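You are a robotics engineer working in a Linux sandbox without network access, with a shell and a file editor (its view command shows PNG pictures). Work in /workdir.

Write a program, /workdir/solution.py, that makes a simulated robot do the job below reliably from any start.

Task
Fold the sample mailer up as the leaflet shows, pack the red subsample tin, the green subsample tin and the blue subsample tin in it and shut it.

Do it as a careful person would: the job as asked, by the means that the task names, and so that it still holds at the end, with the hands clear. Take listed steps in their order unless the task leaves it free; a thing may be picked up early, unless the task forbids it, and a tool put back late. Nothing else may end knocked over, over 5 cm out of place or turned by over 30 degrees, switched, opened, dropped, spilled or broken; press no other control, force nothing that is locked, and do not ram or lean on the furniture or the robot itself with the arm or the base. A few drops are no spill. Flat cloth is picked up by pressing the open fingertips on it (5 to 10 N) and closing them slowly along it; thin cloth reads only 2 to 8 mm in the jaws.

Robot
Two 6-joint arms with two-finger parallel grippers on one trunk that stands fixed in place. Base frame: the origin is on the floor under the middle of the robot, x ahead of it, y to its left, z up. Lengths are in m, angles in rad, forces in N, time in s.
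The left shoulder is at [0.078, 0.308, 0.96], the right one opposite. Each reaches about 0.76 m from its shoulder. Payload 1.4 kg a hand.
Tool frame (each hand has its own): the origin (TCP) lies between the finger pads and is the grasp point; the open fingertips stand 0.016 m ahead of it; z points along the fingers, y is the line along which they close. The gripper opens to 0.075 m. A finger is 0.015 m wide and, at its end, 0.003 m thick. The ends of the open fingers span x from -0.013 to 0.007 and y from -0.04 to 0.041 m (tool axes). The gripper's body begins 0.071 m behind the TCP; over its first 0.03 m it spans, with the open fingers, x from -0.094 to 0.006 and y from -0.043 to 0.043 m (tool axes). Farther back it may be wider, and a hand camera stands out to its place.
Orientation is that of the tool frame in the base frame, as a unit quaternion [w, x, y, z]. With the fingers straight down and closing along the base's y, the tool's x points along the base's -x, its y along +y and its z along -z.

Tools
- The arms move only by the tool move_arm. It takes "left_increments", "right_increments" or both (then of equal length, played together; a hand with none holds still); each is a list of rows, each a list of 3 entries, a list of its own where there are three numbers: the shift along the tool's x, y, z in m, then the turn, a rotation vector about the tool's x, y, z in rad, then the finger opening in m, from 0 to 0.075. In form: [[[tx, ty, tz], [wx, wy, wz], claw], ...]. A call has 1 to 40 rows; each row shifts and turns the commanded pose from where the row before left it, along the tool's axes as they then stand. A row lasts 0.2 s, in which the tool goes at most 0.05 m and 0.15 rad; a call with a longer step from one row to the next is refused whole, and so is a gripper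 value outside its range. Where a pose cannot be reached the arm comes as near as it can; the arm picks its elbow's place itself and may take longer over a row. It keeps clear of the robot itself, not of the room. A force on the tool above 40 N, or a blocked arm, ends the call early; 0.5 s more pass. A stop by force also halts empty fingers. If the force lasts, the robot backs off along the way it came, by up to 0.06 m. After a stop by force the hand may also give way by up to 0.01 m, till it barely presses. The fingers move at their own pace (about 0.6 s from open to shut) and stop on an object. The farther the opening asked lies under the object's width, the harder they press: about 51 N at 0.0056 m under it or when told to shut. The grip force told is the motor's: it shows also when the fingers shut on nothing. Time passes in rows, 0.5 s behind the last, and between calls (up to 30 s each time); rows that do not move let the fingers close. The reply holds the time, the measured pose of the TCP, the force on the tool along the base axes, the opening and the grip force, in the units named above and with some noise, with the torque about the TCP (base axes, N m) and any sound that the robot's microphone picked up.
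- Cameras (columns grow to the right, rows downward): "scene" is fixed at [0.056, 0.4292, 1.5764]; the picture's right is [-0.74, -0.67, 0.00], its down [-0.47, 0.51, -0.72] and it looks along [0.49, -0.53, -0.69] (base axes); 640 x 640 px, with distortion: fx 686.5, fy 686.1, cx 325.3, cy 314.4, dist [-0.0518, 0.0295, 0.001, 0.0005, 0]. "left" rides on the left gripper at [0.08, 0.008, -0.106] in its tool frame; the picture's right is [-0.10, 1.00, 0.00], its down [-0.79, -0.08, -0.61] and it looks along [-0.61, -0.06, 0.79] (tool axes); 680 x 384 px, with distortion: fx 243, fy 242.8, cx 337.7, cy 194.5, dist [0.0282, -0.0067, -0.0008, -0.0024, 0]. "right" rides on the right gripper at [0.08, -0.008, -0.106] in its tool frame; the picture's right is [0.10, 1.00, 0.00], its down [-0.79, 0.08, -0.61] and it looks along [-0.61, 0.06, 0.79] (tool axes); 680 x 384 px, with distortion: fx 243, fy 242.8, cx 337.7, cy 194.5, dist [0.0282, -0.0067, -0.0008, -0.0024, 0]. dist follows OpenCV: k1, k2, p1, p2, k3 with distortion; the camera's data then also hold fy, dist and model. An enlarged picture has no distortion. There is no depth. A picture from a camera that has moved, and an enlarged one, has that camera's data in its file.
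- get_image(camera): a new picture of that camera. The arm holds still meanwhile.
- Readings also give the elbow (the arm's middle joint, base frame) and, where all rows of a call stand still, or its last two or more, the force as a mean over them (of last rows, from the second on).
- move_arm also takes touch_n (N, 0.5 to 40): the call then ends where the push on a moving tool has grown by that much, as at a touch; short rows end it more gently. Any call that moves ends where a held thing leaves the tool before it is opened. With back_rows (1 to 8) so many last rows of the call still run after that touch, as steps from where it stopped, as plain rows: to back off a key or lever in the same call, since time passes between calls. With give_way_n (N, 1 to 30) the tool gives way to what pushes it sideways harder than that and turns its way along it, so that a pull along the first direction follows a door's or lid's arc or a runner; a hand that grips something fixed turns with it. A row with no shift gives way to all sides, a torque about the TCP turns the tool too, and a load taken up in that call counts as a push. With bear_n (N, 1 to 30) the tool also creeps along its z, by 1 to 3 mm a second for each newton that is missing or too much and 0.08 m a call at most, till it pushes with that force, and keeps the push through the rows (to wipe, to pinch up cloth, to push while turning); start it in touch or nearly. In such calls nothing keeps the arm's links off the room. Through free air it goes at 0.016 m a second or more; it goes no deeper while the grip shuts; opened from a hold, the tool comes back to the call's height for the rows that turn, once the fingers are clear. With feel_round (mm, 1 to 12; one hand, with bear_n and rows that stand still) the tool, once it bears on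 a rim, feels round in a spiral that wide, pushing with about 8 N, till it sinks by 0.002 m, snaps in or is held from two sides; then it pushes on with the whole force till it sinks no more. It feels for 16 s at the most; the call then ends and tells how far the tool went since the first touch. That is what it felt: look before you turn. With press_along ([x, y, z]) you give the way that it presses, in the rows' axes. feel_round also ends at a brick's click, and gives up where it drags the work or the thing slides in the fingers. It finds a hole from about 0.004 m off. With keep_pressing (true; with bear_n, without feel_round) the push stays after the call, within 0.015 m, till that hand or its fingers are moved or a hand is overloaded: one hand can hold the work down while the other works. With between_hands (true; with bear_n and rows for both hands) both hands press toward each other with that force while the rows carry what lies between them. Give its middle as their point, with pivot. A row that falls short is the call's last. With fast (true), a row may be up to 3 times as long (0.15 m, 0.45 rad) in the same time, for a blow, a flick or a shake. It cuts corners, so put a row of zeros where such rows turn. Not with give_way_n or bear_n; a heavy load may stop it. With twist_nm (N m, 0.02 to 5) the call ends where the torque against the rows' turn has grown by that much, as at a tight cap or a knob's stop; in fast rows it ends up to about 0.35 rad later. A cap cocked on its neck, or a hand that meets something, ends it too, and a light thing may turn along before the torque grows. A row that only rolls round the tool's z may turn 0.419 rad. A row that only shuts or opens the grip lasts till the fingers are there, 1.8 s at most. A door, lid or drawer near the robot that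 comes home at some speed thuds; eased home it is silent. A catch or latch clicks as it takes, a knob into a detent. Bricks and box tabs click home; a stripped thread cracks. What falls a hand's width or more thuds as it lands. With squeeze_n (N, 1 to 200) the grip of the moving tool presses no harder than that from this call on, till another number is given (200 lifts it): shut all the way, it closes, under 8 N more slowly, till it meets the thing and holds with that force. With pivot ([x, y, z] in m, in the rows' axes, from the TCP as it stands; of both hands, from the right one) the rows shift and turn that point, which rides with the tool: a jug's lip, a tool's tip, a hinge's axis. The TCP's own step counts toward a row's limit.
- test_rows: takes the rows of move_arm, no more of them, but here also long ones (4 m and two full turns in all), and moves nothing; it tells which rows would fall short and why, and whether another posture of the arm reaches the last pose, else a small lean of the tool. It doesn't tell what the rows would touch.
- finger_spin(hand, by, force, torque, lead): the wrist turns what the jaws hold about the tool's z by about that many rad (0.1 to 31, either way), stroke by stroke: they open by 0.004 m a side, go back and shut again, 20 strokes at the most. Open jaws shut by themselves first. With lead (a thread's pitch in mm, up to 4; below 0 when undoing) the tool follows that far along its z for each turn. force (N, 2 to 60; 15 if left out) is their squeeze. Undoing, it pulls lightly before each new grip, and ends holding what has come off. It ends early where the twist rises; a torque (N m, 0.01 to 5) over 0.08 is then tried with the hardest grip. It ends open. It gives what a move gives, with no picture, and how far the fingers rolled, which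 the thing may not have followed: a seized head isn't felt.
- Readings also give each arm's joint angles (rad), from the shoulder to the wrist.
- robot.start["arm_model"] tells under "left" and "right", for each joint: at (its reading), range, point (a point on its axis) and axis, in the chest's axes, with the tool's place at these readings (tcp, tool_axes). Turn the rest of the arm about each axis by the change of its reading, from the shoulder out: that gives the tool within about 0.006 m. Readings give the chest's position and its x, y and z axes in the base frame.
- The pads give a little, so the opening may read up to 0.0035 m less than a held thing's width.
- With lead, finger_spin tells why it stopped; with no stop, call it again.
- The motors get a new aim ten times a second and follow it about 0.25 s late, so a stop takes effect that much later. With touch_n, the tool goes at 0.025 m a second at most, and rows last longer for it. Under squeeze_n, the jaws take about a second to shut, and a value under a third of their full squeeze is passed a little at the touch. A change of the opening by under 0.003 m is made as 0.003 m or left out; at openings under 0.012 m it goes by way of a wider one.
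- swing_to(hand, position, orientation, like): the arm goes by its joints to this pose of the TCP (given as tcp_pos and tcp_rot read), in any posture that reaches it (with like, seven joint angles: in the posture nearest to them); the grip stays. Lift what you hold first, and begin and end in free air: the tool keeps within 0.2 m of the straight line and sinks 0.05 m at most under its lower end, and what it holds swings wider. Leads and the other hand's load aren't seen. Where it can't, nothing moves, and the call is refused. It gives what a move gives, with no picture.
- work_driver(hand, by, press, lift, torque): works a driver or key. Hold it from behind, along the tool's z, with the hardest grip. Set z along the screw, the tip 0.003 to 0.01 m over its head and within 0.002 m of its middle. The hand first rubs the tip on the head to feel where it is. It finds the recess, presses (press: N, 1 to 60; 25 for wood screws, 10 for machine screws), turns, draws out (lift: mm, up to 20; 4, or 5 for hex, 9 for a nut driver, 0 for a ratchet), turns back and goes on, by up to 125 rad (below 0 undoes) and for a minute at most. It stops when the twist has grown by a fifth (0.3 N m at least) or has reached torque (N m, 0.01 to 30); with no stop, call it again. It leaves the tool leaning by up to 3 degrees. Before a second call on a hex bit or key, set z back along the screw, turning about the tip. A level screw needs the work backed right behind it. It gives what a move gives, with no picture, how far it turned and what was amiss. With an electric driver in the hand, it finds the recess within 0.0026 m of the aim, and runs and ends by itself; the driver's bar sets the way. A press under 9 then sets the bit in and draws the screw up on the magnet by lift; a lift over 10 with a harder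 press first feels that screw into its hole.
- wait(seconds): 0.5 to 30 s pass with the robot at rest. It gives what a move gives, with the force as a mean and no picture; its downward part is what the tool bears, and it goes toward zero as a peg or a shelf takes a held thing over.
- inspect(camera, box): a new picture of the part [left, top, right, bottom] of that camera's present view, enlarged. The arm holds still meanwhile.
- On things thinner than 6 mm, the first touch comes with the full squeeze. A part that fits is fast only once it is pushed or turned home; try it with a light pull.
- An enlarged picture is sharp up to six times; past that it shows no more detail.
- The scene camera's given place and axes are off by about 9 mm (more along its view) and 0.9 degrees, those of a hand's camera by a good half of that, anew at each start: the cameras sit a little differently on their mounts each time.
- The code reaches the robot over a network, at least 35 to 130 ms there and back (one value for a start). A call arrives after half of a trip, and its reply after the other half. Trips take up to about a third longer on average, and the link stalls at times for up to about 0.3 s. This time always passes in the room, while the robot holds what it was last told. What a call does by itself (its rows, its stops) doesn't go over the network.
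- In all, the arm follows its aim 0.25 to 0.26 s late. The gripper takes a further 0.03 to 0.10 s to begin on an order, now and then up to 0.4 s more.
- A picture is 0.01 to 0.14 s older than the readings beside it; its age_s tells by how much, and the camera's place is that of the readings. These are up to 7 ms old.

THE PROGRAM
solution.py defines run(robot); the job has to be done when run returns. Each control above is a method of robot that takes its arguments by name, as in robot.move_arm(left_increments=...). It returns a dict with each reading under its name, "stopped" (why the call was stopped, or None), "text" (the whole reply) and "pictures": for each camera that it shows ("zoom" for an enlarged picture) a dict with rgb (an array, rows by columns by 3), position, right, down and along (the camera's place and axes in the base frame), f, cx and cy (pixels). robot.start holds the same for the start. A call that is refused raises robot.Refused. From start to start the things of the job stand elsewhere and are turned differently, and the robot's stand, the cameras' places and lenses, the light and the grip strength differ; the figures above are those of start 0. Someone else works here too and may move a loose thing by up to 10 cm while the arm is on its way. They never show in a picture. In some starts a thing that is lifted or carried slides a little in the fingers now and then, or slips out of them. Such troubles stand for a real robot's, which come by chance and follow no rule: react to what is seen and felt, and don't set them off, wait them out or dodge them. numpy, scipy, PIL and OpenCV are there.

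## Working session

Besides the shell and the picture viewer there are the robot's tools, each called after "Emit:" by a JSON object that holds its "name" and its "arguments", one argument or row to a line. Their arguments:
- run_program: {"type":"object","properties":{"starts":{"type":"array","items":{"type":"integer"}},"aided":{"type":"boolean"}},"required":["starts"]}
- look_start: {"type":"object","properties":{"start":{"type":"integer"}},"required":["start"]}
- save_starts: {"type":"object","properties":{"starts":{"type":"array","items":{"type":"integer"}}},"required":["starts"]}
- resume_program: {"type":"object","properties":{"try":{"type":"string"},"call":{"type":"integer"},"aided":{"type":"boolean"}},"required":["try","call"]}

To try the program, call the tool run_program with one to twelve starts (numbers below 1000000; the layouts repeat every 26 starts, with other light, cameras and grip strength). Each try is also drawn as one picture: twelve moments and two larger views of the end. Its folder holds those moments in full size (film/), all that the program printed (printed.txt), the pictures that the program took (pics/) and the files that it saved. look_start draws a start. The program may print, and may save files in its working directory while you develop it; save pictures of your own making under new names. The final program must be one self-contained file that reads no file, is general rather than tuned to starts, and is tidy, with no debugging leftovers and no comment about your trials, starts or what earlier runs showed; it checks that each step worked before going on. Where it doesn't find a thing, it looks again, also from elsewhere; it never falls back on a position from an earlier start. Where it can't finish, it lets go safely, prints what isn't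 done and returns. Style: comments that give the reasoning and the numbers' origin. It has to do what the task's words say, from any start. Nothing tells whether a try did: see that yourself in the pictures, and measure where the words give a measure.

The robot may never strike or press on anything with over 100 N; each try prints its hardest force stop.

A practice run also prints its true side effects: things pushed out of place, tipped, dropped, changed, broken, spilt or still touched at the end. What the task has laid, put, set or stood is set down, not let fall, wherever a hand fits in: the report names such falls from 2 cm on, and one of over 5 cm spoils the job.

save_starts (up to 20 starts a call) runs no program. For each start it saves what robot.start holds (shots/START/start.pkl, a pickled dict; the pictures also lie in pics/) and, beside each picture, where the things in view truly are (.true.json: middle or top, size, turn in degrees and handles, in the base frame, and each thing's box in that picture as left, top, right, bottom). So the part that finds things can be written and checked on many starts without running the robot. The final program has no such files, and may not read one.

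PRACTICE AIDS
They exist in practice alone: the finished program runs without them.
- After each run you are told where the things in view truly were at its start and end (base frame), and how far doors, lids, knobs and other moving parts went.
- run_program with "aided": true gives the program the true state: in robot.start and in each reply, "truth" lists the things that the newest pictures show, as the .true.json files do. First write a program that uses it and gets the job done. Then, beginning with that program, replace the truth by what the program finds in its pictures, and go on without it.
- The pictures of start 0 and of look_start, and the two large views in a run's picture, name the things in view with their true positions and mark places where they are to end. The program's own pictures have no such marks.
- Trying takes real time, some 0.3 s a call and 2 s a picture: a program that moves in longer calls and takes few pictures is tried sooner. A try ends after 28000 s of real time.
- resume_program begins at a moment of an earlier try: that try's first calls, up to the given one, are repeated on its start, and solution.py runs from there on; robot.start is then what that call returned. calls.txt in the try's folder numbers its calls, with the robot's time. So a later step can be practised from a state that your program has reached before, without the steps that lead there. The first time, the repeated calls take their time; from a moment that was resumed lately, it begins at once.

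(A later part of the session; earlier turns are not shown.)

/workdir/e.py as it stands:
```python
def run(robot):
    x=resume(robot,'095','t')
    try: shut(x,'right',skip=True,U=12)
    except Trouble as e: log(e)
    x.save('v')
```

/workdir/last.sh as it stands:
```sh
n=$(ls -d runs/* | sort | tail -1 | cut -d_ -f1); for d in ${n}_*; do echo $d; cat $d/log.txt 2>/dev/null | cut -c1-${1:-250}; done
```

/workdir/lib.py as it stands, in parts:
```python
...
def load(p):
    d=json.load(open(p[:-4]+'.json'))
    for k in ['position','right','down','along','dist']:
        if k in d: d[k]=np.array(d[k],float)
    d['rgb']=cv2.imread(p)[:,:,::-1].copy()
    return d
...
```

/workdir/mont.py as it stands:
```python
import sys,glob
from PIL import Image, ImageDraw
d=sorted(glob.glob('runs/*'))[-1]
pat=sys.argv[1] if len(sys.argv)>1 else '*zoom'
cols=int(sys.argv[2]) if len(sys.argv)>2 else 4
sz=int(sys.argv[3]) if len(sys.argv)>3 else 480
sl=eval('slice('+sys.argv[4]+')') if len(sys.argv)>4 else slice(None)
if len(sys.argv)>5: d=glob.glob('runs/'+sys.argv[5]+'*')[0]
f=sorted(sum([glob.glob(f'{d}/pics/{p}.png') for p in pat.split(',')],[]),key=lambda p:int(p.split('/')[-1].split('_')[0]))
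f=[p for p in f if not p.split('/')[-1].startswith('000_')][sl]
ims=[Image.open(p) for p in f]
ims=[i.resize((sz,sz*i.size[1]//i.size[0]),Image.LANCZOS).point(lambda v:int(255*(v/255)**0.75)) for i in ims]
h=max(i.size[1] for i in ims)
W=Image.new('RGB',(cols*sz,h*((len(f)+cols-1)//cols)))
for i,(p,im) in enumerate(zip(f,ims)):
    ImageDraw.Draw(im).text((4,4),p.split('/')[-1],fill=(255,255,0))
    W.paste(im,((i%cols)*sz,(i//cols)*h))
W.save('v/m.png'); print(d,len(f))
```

Emit:
{"name": "resume_program", "arguments": {
  "try": "095_start15",
  "call": 562,
  "aided": true
}}

```text
start 15: the program ran to its end; ended at 815 s after 36 calls; force stops 0; side effects: none; picture: runs/099_start15/film.png
truly, at the start (base frame, m): sample mailer middle [0.427, -0.042, 0.741], turned -97.0 degrees; subsample tin middle [0.498, 0.216, 0.749], turned -120.0 degrees; sample mailer inside top [0.431, -0.042, 0.743], turned -97.0 degrees; subsample tin middle [0.609, 0.157, 0.749], turned -179.0 degrees; subsample tin middle [0.563, -0.313, 0.749], turned -100.0 degrees; sample mailer left front ear middle [0.361, 0.079, 0.741], turned to -0.0 degrees (shut 90.0, open 0.0); sample mailer left inner wall middle [0.448, 0.144, 0.741], turned to -0.0 degrees (shut 90.0, open 0.0); sample mailer left wall top middle [0.445, 0.112, 0.741], turned to -0.0 degrees (shut 90.0, open 0.0); sample mailer left outer wall middle [0.441, 0.08, 0.741], turned to -0.0 degrees (shut 90.0, open 0.0); sample mailer right front ear middle [0.336, -0.144, 0.741], turned to -0.0 degrees (shut 90.0, open 0.0); sample mailer front wall middle [0.347, -0.032, 0.741], turned to 0.0 degrees (shut 90.0, open 0.0); sample mailer right outer wall middle [0.413, -0.163, 0.741],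 turned to -0.0 degrees (shut 90.0, open 0.0); sample mailer left back ear middle [0.518, 0.061, 0.741], turned to 0.0 degrees (shut 90.0, open 0.0); sample mailer right wall top middle [0.409, -0.195, 0.741], turned to -0.0 degrees (shut 90.0, open 0.0); sample mailer right inner wall middle [0.406, -0.227, 0.741], turned to -0.0 degrees (shut 90.0, open 0.0); sample mailer right back ear middle [0.493, -0.162, 0.741], turned to 0.0 degrees (shut 90.0, open 0.0)
truly, at the end (base frame, m): subsample tin middle [0.431, -0.093, 0.752], turned -16.0 degrees; sample mailer lid middle [0.438, -0.045, 0.797], turned to 91.5 degrees (shut 90.0, open 0.0); sample mailer front wall middle [0.386, -0.04, 0.77], turned to 89.3 degrees (shut 90.0, open 0.0); sample mailer tuck flap middle [0.389, -0.04, 0.769], turned to 88.1 degrees (shut 90.0, open 0.0); sample mailer right wall top middle [0.429, -0.135, 0.8], turned to 83.3 degrees (shut 90.0, open 0.0); sample mailer right lid wing middle [0.431, -0.123, 0.776], turned to 100.4 degrees (shut 90.0, open 0.0); sample mailer right front ear middle [0.399, -0.132, 0.769], turned to 89.4 degrees (shut 90.0, open 0.0); sample mailer right inner wall middle [0.429, -0.131, 0.772], turned to 96.0 degrees (shut 90.0, open 0.0); sample mailer right outer wall middle [0.428, -0.138, 0.771], turned to 89.6 degrees (shut 90.0, open 0.0); sample mailer left wall top middle [0.447, 0.045, 0.8], turned to 81.5 degrees (shut 90.0, open 0.0); sample mailer back wall middle [0.489, -0.05, 0.771], turned to 91.2 degrees (shut 90.0, open 0.0); sample mailer right back ear middle [0.457, -0.138, 0.769], turned to 89.5 degrees (shut 90.0, open 0.0); sample mailer left lid wing middle [0.447, 0.034, 0.776], turned to 95.2 degrees (shut 90.0, open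 0.0); sample mailer left front ear middle [0.418, 0.048, 0.769], turned to 89.4 degrees (shut 90.0, open 0.0); sample mailer left inner wall middle [0.447, 0.041, 0.772], turned to 97.7 degrees (shut 90.0, open 0.0); sample mailer left outer wall middle [0.448, 0.048, 0.771], turned to 89.6 degrees (shut 90.0, open 0.0)
truly, parts that move: sample mailer left front ear turns from 90 (shut) to 0 (open) degrees: -0 at the start, -0 to 89.5 on the way, 89.4 at the end; sample mailer left inner wall turns from 90 (shut) to 0 (open) degrees: -0 at the start, -0 to 97.7 on the way, 97.7 at the end; sample mailer left wall top turns from 90 (shut) to 0 (open) degrees: -0 at the start, -0 to 81.5 on the way, 81.5 at the end; sample mailer left outer wall turns from 90 (shut) to 0 (open) degrees: -0 at the start, -0 to 89.6 on the way, 89.6 at the end; sample mailer right front ear turns from 90 (shut) to 0 (open) degrees: -0 at the start, -0 to 89.5 on the way, 89.4 at the end; sample mailer front wall turns from 90 (shut) to 0 (open) degrees: 0 at the start, 0 to 90.6 on the way, 89.3 at the end; sample mailer right outer wall turns from 90 (shut) to 0 (open) degrees: -0 at the start, -0 to 89.6 on the way, 89.6 at the end; sample mailer left back ear turns from 90 (shut) to 0 (open) degrees: 0 at the start, 0 to 89.5 on the way, 89.5 at the end
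```

```bash
cd /workdir && sh last.sh; python3 mont.py '*zoom' 7 260 -21,None
```

```text
runs/099_start15
fence | l e[2 1 -2] w0.0 g32 F[1 12 -4] P[-0.0 -0.8 0.0] | r e[-2 -6 4] w46.1 g1 F[2 -6 6] P[-1.1 2.3 -3.5] | l=9 tf=116 M[438, -45, 741] -97
SAVE t2 568
20 | l e[1 -1 -2] w0.0 g31 F[1 5 -3] P[0.0 -0.8 0.0] | r e[2 -5 -3] w40.6 g0 F[-3 5 5] P[-0.0 1.2 -4.0] | l=17 tf=116 M[438, -45, 741] -96
34 | l e[2 -0 -2] w0.0 g31 F[2 12 -3] P[0.0 -1.0 -0.0] | r e[2 2 6] w38.5 g5 F[-3 5 5] P[0.0 1.9 -3.7] | l=25 tf=116 M[438, -45, 741] -96
50 | l e[2 -0 -2] w0.0 g31 F[1 7 -3] P[0.0 -1.6 0.0] | r e[3 0 6] w38.5 g5 F[-2 2 6] P[0.0 2.7 -3.2] | l=40 tf=116 M[438, -45, 741] -96
62 | l e[1 -0 -2] w0.0 g31 F[2 7 -3] P[0.0 -2.0 0.0] | r e[3 -1 6] w38.5 g5 F[-2 -1 5] P[0.0 3.2 -2.7] | l=53 tf=116 M[438, -45, 741] -96
69 | l e[1 -0 -2] w0.0 g31 F[-0 8 -4] P[-0.0 -2.0 0.0] | r e[3 -3 -1] w38.2 g4 F[0 -4 6] P[0.0 3.4 -2.4] | l=66 tf=116 M[438, -45, 741] -96
SAVE u 583
up | l e[-3 2 -1] w0.0 g31 F[-0 -7 2] P[0.0 0.0 0.0] | r e[-1 13 5] w48.1 g1 F[3 -4 3] P[-0.0 0.0 -2.0] | l=65 tf=105 M[439, -45, 741] -96
SAVE w 588
down | l e[-2 -3 -0] w75.0 g0 F[-1 5 -1] P[0.0 0.0 0.0] | r e[-1 10 1] w48.0 g0 F[1 1 12] P[-0.0 0.0 -8.0] | l=91 tf=88 M[438, -45, 741] -96
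free | l e[-2 -4 -0] w75.0 g0 F[-1 4 -2] P[0.0 0.0 0.0] | r e[3 2 0] w48.0 g0 F[0 -0 -2] P[0.0 0.0 0.0] | l=92 tf=88 M[438, -45, 741] -96
later | l e[-2 -4 -0] w75.0 g0 F[-1 4 -2] P[0.0 0.0 0.0] | r e[3 2 0] w48.0 g0 F[0 -0 -2] P[0.0 0.0 0.0] | l=92 tf=88 M[438, -45, 741] -96
SAVE v 598
runs/099_start15 21
```

View /workdir/v/m.png

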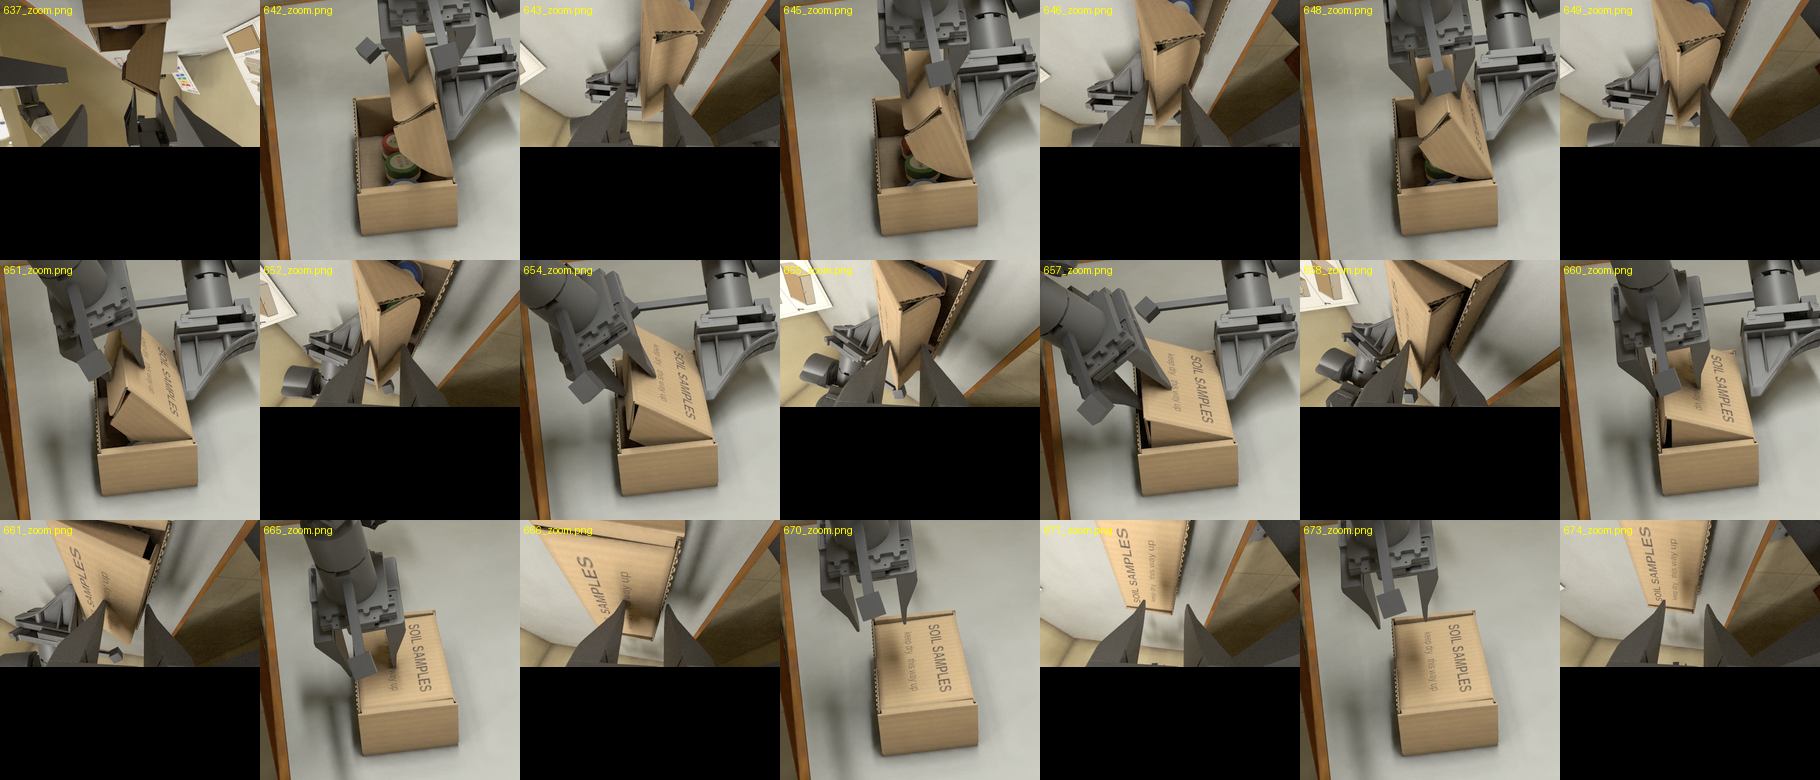

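```bash
cd /workdir && cp prims.py old/prims_099.py && cat src/b_cal.py; ls shots/0 shots/0/pics; python3 -c "
import json;d=json.load(open('shots/0/pics/000_scene.true.json'));print({k:(v if k!='things' else len(v)) for k,v in d.items()});print(d['things'][0]);print(sorted(set(t['name'] for t in d['things'] if 'mailer' not in t['name'])))"
```

```text
# ---------------------------------------------------------------- pictures

class View:
    """A picture with its camera's place and axes (columns: right, down, along)."""

    def __init__(self, picture):
        self.picture = picture
        self.rgb = cv2.GaussianBlur(picture["rgb"].astype(np.float32), (0, 0), 0.7)
        self.place = np.array(picture["position"], float)
        self.axes = Rotation.from_matrix(np.array([picture[k] for k in ("right", "down", "along")]).T).as_matrix()

    def project(self, points, place=None, axes=None):
        """Pixels of points, and whether the picture shows them."""
        pic = self.picture
        local = (points - (self.place if place is None else place)) @ (self.axes if axes is None else axes)
        ahead = local[..., 2] > 0.45 * np.linalg.norm(local, axis=-1)     # the lens model holds to 63 degrees
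        x, y = (local[..., i] / np.where(ahead, local[..., 2], 1) for i in (0, 1))
        k1, k2, p1, p2, k3 = pic.get("dist", (0, 0, 0, 0, 0))
        r2 = x * x + y * y
        gain = 1 + r2 * (k1 + r2 * (k2 + r2 * k3))
        x, y = x * gain + 2 * p1 * x * y + p2 * (r2 + 2 * x * x), y * gain + p1 * (r2 + 2 * y * y) + 2 * p2 * x * y
        pixels = np.stack([pic["cx"] + pic["f"] * x, pic["cy"] + pic.get("fy", pic["f"]) * y], -1)
        inside = ((pixels > 3) & (pixels < np.array(self.rgb.shape[1::-1]) - 4)).all(-1)
        return pixels, ahead & inside

    def sample(self, pixels):
        pixels = pixels.astype(np.float32)
        return cv2.remap(self.rgb, pixels[..., 0], pixels[..., 1], cv2.INTER_LINEAR, borderMode=cv2.BORDER_REPLICATE)


# Straight cut edges of the flat blank's right half (mm), card on their left hand.
FLAT_EDGES = [[(10.7, -109.3), (90, -109.3)],
              [(91, -107.3), (112.5, -105.7), (136.7, -91.5), (136.7, -58.5)],
              [(137, -52.7), (151.8, -52.7)], [(153, -48.5), (213.7, -46), (213.7, -10)],
              [(213.7, 10), (213.7, 46), (153, 48.5)], [(151.8, 52.7), (137, 52.7)],
              [(136.7, 58.5), (136.7, 91.5), (112.5, 105.7), (100, 106.6)],
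              [(106.4, 123.6), (115.4, 132.1), (130.2, 154.2), (130.2, 185.7), (83, 201.7)],
              [(76.7, 210), (76.7, 238)], [(55, 260), (0, 260)],
              [(84, -11), (84, 11)], [(88.7, 11), (88.7, -11)]]
CARD = 0.0028       # thickness of the card (m)


def edge_points(lines, spacing=4.0):
    """Points along polylines and their mirror images, with the outward normals (mm)."""
    points, normals = [], []
    for line in lines:
        for a, b in zip(np.array(line[:-1], float), np.array(line[1:], float)):
            length, along = np.linalg.norm(b - a), unit(b - a)
            count = max(1, int((length - 3) / spacing))
            for share in (np.arange(count) + 0.5) / count:
                points.append(a + along * (1.5 + share * (length - 3)))
                normals.append((along[1], -along[0]))
    return [np.r_[a, np.array(a) * [-1, 1]] for a in (points, normals)]


def locate_camera(view, centre, yaw, guess=None, reaches=(24, 16, 10, 6, 4, 3, 3)):
    """Correct a camera's pose until the flat blank's edges lie on those in its picture.

    Returns the shift and turn, their information matrix and the count of edge points that agree.
    """
    points, normals = edge_points(FLAT_EDGES)
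    frame = rot("z", yaw)
    points = np.c_[points / 1000, np.full(len(points), CARD)] @ frame.T + centre
    normals = np.c_[normals, np.zeros(len(normals))] @ frame.T
    x = np.zeros(6) if guess is None else guess.copy()
    prior = np.diag(np.r_[[0.02] * 3, [0.08] * 3] ** -2.0)

    def shown(where, x):
        return view.project(where, view.place + x[:3], turn(x[3:]) @ view.axes)

    for reach in reaches:
        # Where the cut face shows, the edge is as vague as that face is wide.
        sight = view.place + x[:3] - points
        face = np.clip((sight * normals).sum(1) / sight[:, 2], 0, 9)
        where = points - np.outer(face > 0, UP * CARD / 2)
        pixels, good = shown(where, x)
        tangent = unit(shown(where + 1e-4 * np.cross(UP, normals), x)[0] - pixels + 1e-12)
        across = tangent[:, ::-1] * [1, -1]
        scale = ((shown(where + 1e-3 * normals, x)[0] - pixels) * across).sum(1)
        across *= np.sign(scale)[:, None]
        offsets = np.arange(-reach - 2, reach + 2.01, 0.5)
        colour = view.sample(pixels[:, None] + offsets[:, None] * across[:, None])
        bright, brown = colour.sum(2), colour[..., 0] - colour[..., 2]
        hand = (bright < 150) & (brown < 0.07 * bright + 3)
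        hand = cv2.dilate(hand.astype(np.uint8), np.ones((1, 11))) > 0
        fall = (brown[:, :-4] - brown[:, 4:]) * ~hand[:, 2:-2] * (brown > 0.1 * bright)[:, :-4]
        fall = fall * np.exp(-0.5 * (offsets[2:-2] / (1.2 * reach)) ** 2)
        peak, each = fall[:, 1:-1].argmax(1) + 1, np.arange(len(fall))
        a, b, c = (fall[each, peak + i] for i in (-1, 0, 1))
        found = offsets[2:-2][peak] + 0.25 * (a - c) / np.minimum(a - 2 * b + c, -1e-6)
        good &= (b > 10) & (b >= a) & (b >= c)
        jacobian = np.stack([((shown(where, x + d)[0] - pixels) * across).sum(1) for d in np.eye(6) * 1e-5], 1) / 1e-5
        sigma = np.hypot(0.3, 0.7 * face * np.abs(scale))
        coarse, change = reach / 4 * (reach > 3), np.zeros(6)
        for _ in range(8):
            miss = found - jacobian @ change
            weight = 0.3 * good / (sigma ** 2 + coarse ** 2 / 2) / (1 + (miss / np.hypot(2 * sigma, coarse)) ** 2) ** 2
            information = jacobian.T @ (jacobian * weight[:, None])
            change = np.linalg.solve(information + prior, jacobian.T @ (weight * found) - prior @ x)
        x += change
    return x, information + prior, int((good & (np.abs(found - jacobian @ change) < 2.5 * sigma)).sum())


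class Sight:
    """A hand camera's picture with the state of its arm."""

    def __init__(self, robot, arm):
        self.arm, self.view = arm, View(robot.get_image(camera=arm.hand)["pictures"][arm.hand])
        self.q = arm.q_read + arm.bend(arm.q_read) - arm.cal[:6]
        tcp, axes = arm.read_pose
        self.mount = axes.T @ (self.view.place - tcp) - [0, 0, TIP], axes.T @ self.view.axes
        self.update()

    def update(self):
        """Put the view where the arm's present calibration says it was."""
        cal = self.arm.cal
        self.tip, axes = self.arm.place(self.q + cal[:6])
        self.view.place = self.tip + axes @ (self.mount[0] + cal[6:9])
        self.view.axes = axes @ turn(cal[9:12]) @ self.mount[1]


def calibration_slopes(arm, q, mount):
    """How the camera's pose, taken about the fingertips, changes with the 18 calibration values."""
    tcp, axes, jacobian, _ = arm.chain(q)
    slopes = np.zeros((6, 18))
    slopes[:, :6] = jacobian
    slopes[:3, :6] -= skew(TIP * axes[:, 2]) @ jacobian[3:]
    slopes[:3, 6:9] = slopes[3:, 9:12] = axes
    slopes[:3, 9:12] = skew(axes @ mount) @ axes
    slopes[:3, 12:15] = slopes[3:, 15:] = np.eye(3)
    slopes[:3, 15:] = -skew(tcp + TIP * axes[:, 2] - arm.foot)
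    return slopes


POSE_NOISE = np.r_[[0.0005] * 3, [0.0017] * 3]      # what the arm model leaves unexplained (m, rad)


def calibrate(arms, batches):
    """Fit both arms' calibration and the blank's poses to camera poses measured against the blank.

    Each batch is a dict of the blank's centre and yaw while it lay still, and the sights of it.
    """
    size = 36 + 3 * len(batches)
    prior = np.r_[CAL_SPREAD, CAL_SPREAD, [0.05, 0.05, 0.2] * len(batches)] ** -2.0
    if ANCHOR: prior[36:39] = 1e10
    for _ in range(6):
        normal = np.diag(prior)
        right_side = -prior * np.r_[arms["left"].cal, arms["right"].cal, np.zeros(size - 36)]
        for number, batch in enumerate(batches):
            frame = rot("z", batch["yaw"])
            for sight in batch["sights"]:
                sight.update()
                arm, lever = sight.arm, sight.tip - sight.view.place
                spin = rotvec(frame @ sight.seen[1] @ sight.view.axes.T)
                miss = np.r_[frame @ sight.seen[0] + batch["centre"] - sight.view.place + np.cross(spin, lever), spin]
                slopes = np.zeros((6, size))
                first = 18 * HANDS.index(arm.hand)
                slopes[:, first:first + 18] = calibration_slopes(arm, sight.q + arm.cal[:6], sight.mount[0])
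                first = 36 + 3 * number
                slopes[0, first] = slopes[1, first + 1] = slopes[5, first + 2] = -1
                slopes[:3, first + 2] = -np.cross(UP, sight.tip - batch["centre"])
                carry = np.block([[np.eye(3), -skew(lever)], [np.zeros((3, 3)), np.eye(3)]])
                weight = np.linalg.inv(carry @ sight.spread @ carry.T + np.diag(POSE_NOISE ** 2))
                sight.miss = math.sqrt(miss @ weight @ miss / 6)
                weight /= 1 + (sight.miss / 3) ** 2
                normal += slopes.T @ weight @ slopes
                right_side += slopes.T @ weight @ miss
        change = np.linalg.solve(normal, right_side)
        arms["left"].cal += change[:18]
        arms["right"].cal += change[18:36]
        for batch, (dx, dy, spin) in zip(batches, change[36:].reshape(-1, 3)):
            batch["centre"] = batch["centre"] + [dx, dy, 0]
            batch["yaw"] += math.degrees(spin)
    for arm in arms.values():
        arm.tip, arm.axes = arm.place(arm.q_read + arm.bend(arm.q_read))
        arm.aim = Aim(*arm.place(arm.q + arm.bend(arm.q)), arm.aim.opening)


def measure_against_blank(sight, batch):
    """Add a sight to the batch if the flat blank's outline is found in it."""
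    guesses = [np.zeros(6)] + [np.r_[0, 0, 0, 0.06 * axis] for axis in np.r_[np.eye(3), -np.eye(3)]]
    x, information, count = max((locate_camera(sight.view, batch["centre"], batch["yaw"], guess)
                                 for guess in guesses), key=lambda fit: fit[2])
    if count < 70:
        return False
    frame = rot("z", batch["yaw"])
    sight.seen = frame.T @ (sight.view.place + x[:3] - batch["centre"]), frame.T @ turn(x[3:]) @ sight.view.axes
    sight.spread = np.linalg.inv(information)
    batch["sights"].append(sight)
    return True


CAMERA_AT = np.array([0.08, 0, -0.122])     # the hand camera, from the fingertips, in tool axes (m)
CAMERA_LOOKS = np.array([-0.61, 0, 0.79])


def calibration_aims(arm, target, count, taken, lowest):
    """Poses that look at the target and between them tell most about the arm's calibration."""
    random = np.random.default_rng(len(taken))
    candidates = []
    for _ in range(600):
        axes = (rot("x", arm.side * random.uniform(-10, 45)) @ rot("y", random.uniform(-35, 25))
                @ rot("z", arm.side * random.uniform(-50, 120)) @ DOWN)
        looks = axes @ CAMERA_LOOKS
        if looks[2] > -0.5:
            continue
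        camera = target + np.r_[random.uniform(-0.09, 0.09, 2), 0] - looks * random.uniform(0.2, 0.36)
        aim = Aim(camera - axes @ CAMERA_AT, axes, 0.0)
        # Stay ahead of the robot's own shelf, above the tins and on this arm's side.
        if not (TABLE + lowest < aim.tip[2] < TABLE + lowest + 0.1 and camera[2] > TABLE + 0.1
                and camera[0] > 0.25 and aim.tip[0] > 0.25 and arm.side * aim.tip[1] < 0.08):
            continue
        try:
            q = arm.posture(aim, arm.q, 0.12)
        except OutOfReach:
            continue
        candidates.append((aim, q, calibration_slopes(arm, q, CAMERA_AT) / POSE_NOISE[:, None]))
        if len(candidates) == 60:
            break
    known = np.diag(CAL_SPREAD ** -2.0)
    for q in taken:
        slopes = calibration_slopes(arm, q, CAMERA_AT) / POSE_NOISE[:, None]
        known += slopes.T @ slopes
    chosen = []
    while candidates and len(chosen) < count:
        chosen.append(candidates.pop(int(np.argmax([np.linalg.slogdet(known + s.T @ s)[1] for _, _, s in candidates]))))
        known += chosen[-1][2].T @ chosen[-1][2]
    return [aim for aim, q, _ in sorted(chosen, key=lambda candidate: arm.side * -candidate[1][5])]
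shots/0:
pics
start.pkl

shots/0/pics:
000_left.json
000_left.png
000_left.true.json
000_right.json
000_right.png
000_right.true.json
000_scene.json
000_scene.png
000_scene.true.json
{'time_s': 0.0, 'things': 16}
{'name': 'sample mailer', 'centre': [0.474, -0.143, 0.741], 'size': [0.186, 0.103, 0.003], 'yaw': -88.0, 'tilt': 0, 'foot_top_z': [0.74, 0.743], 'box': [305, 351, 430, 453]}
['subsample tin']
```

```bash
cd /workdir && ls && wc -l src/*.py prims.py e.py k.py mock.py && cat src/a_arm.py
```

```text
base.py
cal
cal1.py
cal2.py
cal3.py
e.py
hand.pkl
hm.py
k.py
last.sh
lib.py
mk.sh
mock.py
mont.py
near.py
old
pics
prims.py
rp.py
runs
s1.py
shots
solution.py
src
start0
v
  355 src/a_arm.py
  230 src/b_cal.py
   99 src/c_mailer.py
  151 src/dev.py
  305 prims.py
    5 e.py
   40 k.py
   38 mock.py
 1223 total
import math

import cv2
import numpy as np
from scipy.spatial.transform import Rotation

HANDS = ("left", "right")
TABLE = 0.740                        # height of the table top (m)
TIP = 0.016                          # the fingertips stand this far ahead of the TCP (m)
DOWN = np.diag([-1.0, 1.0, -1.0])    # fingers straight down, closing along the base's y
UP = np.array([0.0, 0.0, 1.0])


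class Trouble(Exception):
    """A step cannot be done, or did not work."""


class OutOfReach(Trouble):
    """A pose lies beyond the arm's joints. Nothing has moved."""


def turn(vector):
    """Rotation matrix of a rotation vector (rad)."""
    return cv2.Rodrigues(np.asarray(vector, float))[0]


def rot(axis, degrees):
    """Rotation matrix about 'x', 'y', 'z' or a unit vector."""
    axis = np.eye(3)["xyz".index(axis)] if isinstance(axis, str) else np.asarray(axis, float)
    return turn(axis * math.radians(degrees))


def rotvec(matrix):
    return Rotation.from_matrix(matrix).as_rotvec()


def skew(vector):
    """The matrix that takes the cross product with this vector from the left."""
    x, y, z = vector
    return np.array([[0, -z, y], [z, 0, -x], [-y, x, 0]])


def unit(vector):
    return vector / np.linalg.norm(vector, axis=-1, keepdims=True)


def wrap(degrees):
    return (degrees + 180) % 360 - 180


# ---------------------------------------------------------------- the arms

# Measured on this type of arm, per joint from the shoulder out.
PLAY = np.array([7.3, 24.0, 18.9, 21.0, 17.0, 16.0]) * 1e-3     # friction leaves a joint this far short (rad)
SAG = np.array([-0.9, 4.4, 0.9, 2.5, -1.3, -2.2]) * 1e-3        # its steady offset from the command (rad)
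GAIN = np.array([80.0, 80.0, 80.0, 10.0, 10.0, 10.0])           # motor stiffness (N m / rad)
FLEX = np.radians([0.06, 0.051, 0.073, 0.41, 0.44, 0.4])        # give behind the encoder (rad / N m)
BACKLASH = np.radians([-0.157, -0.112, -0.029, -0.038, -0.093, -0.046])

# What differs anew each time, with its spread: six joint zeros, the camera's
# shift and turn on its mount, and the shift and turn of the arm's foot.
CAL_SPREAD = np.r_[0.02, 0.02, 0.02, 0.07, 0.03, 0.04, [0.008] * 3, [0.008] * 3,
                   0.015, 0.006, 0.006, 0.006, 0.015, 0.002]


class Aim:
    """Where a hand is to be: the point between its fingertips, its axes, its
    opening, and the force that it is to put on what it touches."""

    def __init__(self, tip, axes, opening, push=(0, 0, 0)):
        self.tip, self.axes, self.opening = np.array(tip, float), axes, opening
        self.push = np.array(push, float)

    def but(self, **changes):
        return Aim(**{**vars(self), **changes})

    def toward(self, other, share):
        return Aim(self.tip + share * (other.tip - self.tip),
                   self.axes @ turn(share * rotvec(self.axes.T @ other.axes)),
                   self.opening + share * (other.opening - self.opening),
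                   self.push + share * (other.push - self.push))


class Arm:
    """One arm: its kinematics as read, and the corrections that give its true pose."""

    JOINTS = [0, 1, 3, 4, 5, 6]     # the third entry of the readings is a fixed dummy

    def __init__(self, start, hand):
        self.hand = hand
        self.side = 1 if hand == "right" else -1
        model = start["arm_model"][hand]
        chest, origin = np.array(start["chest axes"], float).T, np.array(start["chest position"])
        self.zero = np.array(model["at"])[self.JOINTS]
        self.low, self.high = np.array(model["range"])[self.JOINTS].T
        self.points = np.array(model["point"])[self.JOINTS] @ chest.T + origin
        self.joint_axes = unit(np.array(model["axis"])[self.JOINTS] @ chest.T)
        self.tcp0 = chest @ model["tcp"] + origin
        self.axes0 = Rotation.from_matrix(chest @ np.array(model["tool_axes"]).T).as_matrix()
        self.foot = self.points[0]
        self.cal = np.zeros(18)
        self.lead = np.zeros(6)     # side of its play on which each joint lies, -1 to 1
        self.load = np.zeros(6)     # joint torques that the intended push takes
        self.extra = np.zeros(6)    # further torques, learnt from how far the hand lags
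        self.read(start)
        self.rest_here(self.width)

    def chain(self, q):
        """TCP, tool axes, Jacobian and joint points of the ideal arm."""
        R, shift = np.eye(3), np.zeros(3)
        axes, points = np.empty((6, 3)), np.empty((6, 3))
        for i in range(6):
            axes[i], points[i] = R @ self.joint_axes[i], R @ self.points[i] + shift
            R = R @ turn(self.joint_axes[i] * (q[i] - self.zero[i]))
            shift = points[i] - R @ self.points[i]
        tcp = R @ self.tcp0 + shift
        return tcp, R @ self.axes0, np.vstack([np.cross(axes, tcp - points).T, axes.T]), points

    def solve(self, tcp, axes, q):
        """Joint angles of the ideal arm for a pose, starting from q, and the miss (m)."""
        q = np.array(q, float)
        for _ in range(30):
            at, now, jacobian, _ = self.chain(q)
            error = np.r_[tcp - at, 0.2 * rotvec(axes @ now.T)]
            if np.linalg.norm(error) < 1e-5:
                break
            jacobian[3:] *= 0.2
            step = np.linalg.solve(jacobian.T @ jacobian + 1e-5 * np.eye(6), jacobian.T @ error)
            q = np.clip(q + step * min(1, 0.4 / np.abs(step).max()), self.low - 0.1, self.high + 0.1)
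        return q, np.linalg.norm(error)

    def bend(self, q):
        """True minus read joint angles: zeros, backlash, and flex under weight and push."""
        tcp, axes, jacobian, points = self.chain(q)
        centres = np.array([points[1], points[1:3].mean(0), points[2:4].mean(0), points[4], points[5],
                            tcp + axes @ [-0.035, 0, -0.09]])
        mass = np.array([0, 1.2, 1.0, 0.4, 0.4, 0.7])       # rough link masses (kg)
        moment = np.cumsum((mass[:, None] * centres)[::-1], 0)[::-1] - np.cumsum(mass[::-1])[::-1, None] * points
        weight = (np.cross(moment, -9.81 * UP) * jacobian[3:].T).sum(1)
        return self.cal[:6] + BACKLASH * self.lead + FLEX * (weight - self.load)

    def place(self, q_true):
        """True fingertip point and tool axes for true joint angles."""
        tcp, axes, _, _ = self.chain(q_true)
        tilt = turn(self.cal[15:])
        return tilt @ (tcp + TIP * axes[:, 2] - self.foot) + self.foot + self.cal[12:15], tilt @ axes

    def posture(self, aim, q, margin=0.04):
        """Read joint angles that truly bring the hand to an aim."""
        back = turn(-self.cal[15:])
        axes = back @ aim.axes
        tcp = back @ (aim.tip - self.foot - self.cal[12:15]) + self.foot - TIP * axes[:, 2]
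        q, miss = self.solve(tcp, axes, q + self.cal[:6])
        q -= self.bend(q)
        # Near a straight elbow the motors read their own friction as a force stop.
        if miss > 0.001 or q[2] < 0.45 or (q < self.low + margin).any() or (q > self.high - margin).any():
            raise OutOfReach(f"the {self.hand} hand cannot reach {np.round(aim.tip, 3)}")
        return q

    def reaches(self, aims, margin=0.06):
        q = self.q
        try:
            for aim in aims:
                q = self.posture(aim, q, margin)
        except OutOfReach:
            return False
        return True

    def read(self, reply):
        w, x, y, z = reply[self.hand + "_tcp_rot"]
        self.read_pose = np.array(reply[self.hand + "_tcp_pos"]), Rotation.from_quat([x, y, z, w]).as_matrix()
        self.q_read = self.solve(*self.read_pose, np.array(reply[self.hand + "_joint angles"])[self.JOINTS])[0]
        self.width = reply[self.hand + "_gripper_width"]
        self.grip = reply[self.hand + "_gripper_force"]
        self.force = np.array(reply[self.hand + "_ft_force"])
        self.tip, self.axes = self.place(self.q_read + self.bend(self.q_read))

    def rest_here(self, opening):
        """Take the present pose as command and aim, as the robot does after a stop."""
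        self.command, self.q = self.read_pose, self.q_read.copy()
        self.aim = Aim(self.tip, self.axes, opening)

    def command_for(self, aim):
        """The pose to command so that the soft joints come to rest at the aim.

        Each joint is led by its play in the direction in which it moves, and
        by the deflection that the wanted push takes.
        """
        q = self.posture(aim, self.q)
        _, axes, jacobian, points = self.chain(q)
        self.lead = np.clip(self.lead + (q - self.q) * 8 / PLAY, -1, 1)
        self.load = jacobian.T @ np.r_[aim.push, np.cross(TIP * axes[:, 2], aim.push)] + self.extra
        self.load *= min(1, 0.135 / max(np.abs(self.load / GAIN).max(), 1e-9))     # more lag reads as a blocked arm
        self.q, self.aim = q, aim
        self.play = PLAY.copy()     # the shoulder's friction grows with the reach
        self.play[1] += 0.058 * (np.linalg.norm((points[5] - points[1])[:2]) - 0.35)
        return self.chain(q + self.lead * self.play - SAG + self.load / GAIN)[:2]

    def effort(self, torques):
        """The force at the fingertips that joint torques stand for (N)."""
        return np.linalg.lstsq(self.chain(self.q)[2].T, torques, rcond=1e-3)[0][:3]

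    def learn(self, most):
        """Lean on harder by what the hand lags, up to a force of most newtons."""
        self.extra = self.extra + 0.8 * GAIN * (self.q - self.q_read)
        self.extra *= min(1, most / max(np.linalg.norm(self.effort(self.extra)), 1e-6))

    def nudge(self):
        """A command that takes the joints that stuck short of the aim the rest of the way."""
        error = self.q - self.q_read
        way = np.sign(error)
        centre = self.q - SAG + self.load / GAIN
        now = self.solve(*self.command, self.q)[0]
        held = way * (now - centre + error)
        new = np.where(np.abs(error) > np.r_[1, 1, 1, 3, 3, 5] * 1e-3,
                       centre + way * np.maximum(0.9 * self.play, held), now)
        self.lead = np.clip((new - centre) / self.play, -1, 1)
        return self.chain(new)[:2]


class Rig:
    """Moves both arms through aims given in true coordinates."""

    def __init__(self, robot):
        self.robot = robot
        self.arms = {hand: Arm(robot.start, hand) for hand in HANDS}

    def send(self, poses, **options):
        """Play commanded poses (per hand a list of TCP, axes, opening). Returns why it stopped, or None."""
        rows, ends = {hand: [] for hand in poses}, {hand: [] for hand in poses}
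        now = {hand: self.arms[hand].command for hand in poses}
        for step in zip(*poses.values()):
            step = dict(zip(poses, step))
            spin = {hand: rotvec(now[hand][1].T @ step[hand][1]) for hand in poses}
            parts = max(math.ceil(max(np.linalg.norm(step[hand][0] - now[hand][0]) / 0.049,
                                      np.linalg.norm(spin[hand]) / 0.148, 1)) for hand in poses)
            for hand, (tcp, _, opening) in step.items():
                shift = (tcp - now[hand][0]) / parts
                for _ in range(parts):
                    at, axes = now[hand]
                    rows[hand].append([(axes.T @ shift).tolist(), (spin[hand] / parts).tolist(),
                                       float(np.clip(opening, 0, 0.075))])
                    now[hand] = at + shift, axes @ turn(spin[hand] / parts)
                    ends[hand].append(now[hand])
        for first in range(0, len(next(iter(rows.values()))), 40):
            reply = self.robot.move_arm(**{hand + "_increments": rows[hand][first:first + 40] for hand in rows},
                                        **options)
            for hand in rows:
                self.arms[hand].command = ends[hand][first:first + 40][-1]
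            for arm in self.arms.values():
                arm.read(reply)
            if reply.get("heard"):
                log("SOUND", reply["heard"])
                self.clicks = getattr(self, "clicks", 0) + str(reply["heard"]).count("click")
            for key in reply:
                if not key.startswith(("left", "right", "stopped", "text", "time", "chest", "heard", "truth", "pictures", "arm_model")): log("KEY", key, str(reply[key])[:200])
                if "out of reach" in key:
                    raise Trouble(key + str(reply[key]))
            if reply["stopped"]:
                log("STOPPED", reply["stopped"][:70])
                # Any stop makes both arms let up, so the one that only held on has to bear down again.
                holding = {hand: arm.aim for hand, arm in self.arms.items() if hand not in rows and arm.aim.push.any()}
                for arm in self.arms.values():
                    arm.rest_here(arm.aim.opening)
                if "left the tool" not in reply["stopped"]:
                    raise Trouble(reply["stopped"])
                if holding:
                    self.move(holding)
                return reply["stopped"]
        return None

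    def move(self, paths, step=0.03, swing=0.12, hold=0, leaning=False, **options):
        """Go through each hand's aims in straight lines, the hands in step."""
        paths = {hand: path if isinstance(path, list) else [path] for hand, path in paths.items()}
        before = {hand: dict(vars(self.arms[hand])) for hand in paths}
        poses = {hand: [] for hand in paths}
        try:
            for i in range(max(map(len, paths.values()))):
                legs = {hand: (self.arms[hand].aim, path[min(i, len(path) - 1)]) for hand, path in paths.items()}
                count = max(math.ceil(max(np.linalg.norm(b.tip - a.tip) / step,
                                          np.linalg.norm(rotvec(a.axes.T @ b.axes)) / swing,
                                          np.linalg.norm(b.push - a.push) / 2.5, 1) - 1e-6) for a, b in legs.values())
                for hand, (a, b) in legs.items():
                    for k in range(1, count + 1):
                        aim = a.toward(b, k / count)
                        if not leaning:
                            self.arms[hand].extra = before[hand]["extra"] * (1 - k / count) * (i == 0)
                        poses[hand].append(self.arms[hand].command_for(aim) + (aim.opening,))
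        except OutOfReach:
            for hand in paths:
                vars(self.arms[hand]).update(before[hand])
            raise
        return self.send({hand: path + path[-1:] * hold for hand, path in poses.items()}, **options)

    def follow(self, hand, path, most=6.0, within=0.006, watch=None, **options):
        """Keep a hand to a path against an uncertain load: sideways it gives 8 mm for each newton."""
        arm = self.arms[hand]
        for aim in path:
            for _ in range(3):
                stop = self.move({hand: aim}, leaning=True, **options)
                if stop:
                    return stop
                miss = np.linalg.norm(arm.tip - aim.tip)
                arm.learn(most)
                if miss < within:
                    break
            if watch:
                watch(aim)
        return None

    def crank(self, hand, path, first, last, lead=10.0, most=4.0, **options):
        """Swing a flap along path(angle), never aiming more than lead degrees ahead of the hand.

        A soft arm that aims far ahead cuts the corner and slips off the flap.
        Returns the angle that the hand has got to.
        """
        arm = self.arms[hand]
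        angles = np.arange(first, last + lead, 2.0)
        tips = np.array([path(angle).tip for angle in angles])
        now, stalled = first, 0
        while now < last - 3 and stalled < 5:
            if self.move({hand: path(min(now + lead, last))}, step=0.008, leaning=True, **options):
                break
            arm.learn(most)
            reached = angles[np.linalg.norm(tips - arm.tip, axis=1).argmin()]
            now, stalled = max(now, reached), 0 if reached > now else stalled + 1
            if DEBUG: log(f"  {now:.0f}", np.round((arm.tip - arm.aim.tip) * 1000), np.round(arm.effort(arm.load), 1))
        return now

    def travel(self, goals, hold=0):
        """Go to far aims through free air, joint by joint, which never runs into a joint's end."""
        paths = {}
        ends = {hand: self.arms[hand].posture(goal, self.arms[hand].q) for hand, goal in goals.items()}
        count = max(math.ceil(np.abs((ends[hand] - self.arms[hand].q) / [0.1, 0.1, 0.12, 0.13, 0.12, 0.12]).max())
                    for hand in goals)
        for hand, goal in goals.items():
            arm = self.arms[hand]
            between = [arm.q + (ends[hand] - arm.q) * k / count for k in range(1, count)]
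            paths[hand] = [Aim(*arm.place(q + arm.bend(q)), goal.opening) for q in between] + [goal]
        return self.move(paths, step=0.1, swing=0.3, hold=hold)

    def jaws(self, hand, opening, rows=3, **options):
        """Work the fingers and leave the arm's command as it is."""
        arm = self.arms[hand]
        arm.aim = arm.aim.but(opening=opening)
        return self.send({hand: [arm.command + (opening,)] * rows}, **options)

    def settle(self, *hands):
        """Take up what friction has left of the way to the aim, to about a millimetre."""
        for _ in range(2):
            arms = [self.arms[hand] for hand in hands]
            poses = {arm.hand: [arm.nudge() + (arm.aim.opening,)] for arm in arms
                     if np.linalg.norm(arm.tip - arm.aim.tip) > 0.001}
            if poses:
                self.send(poses)
```

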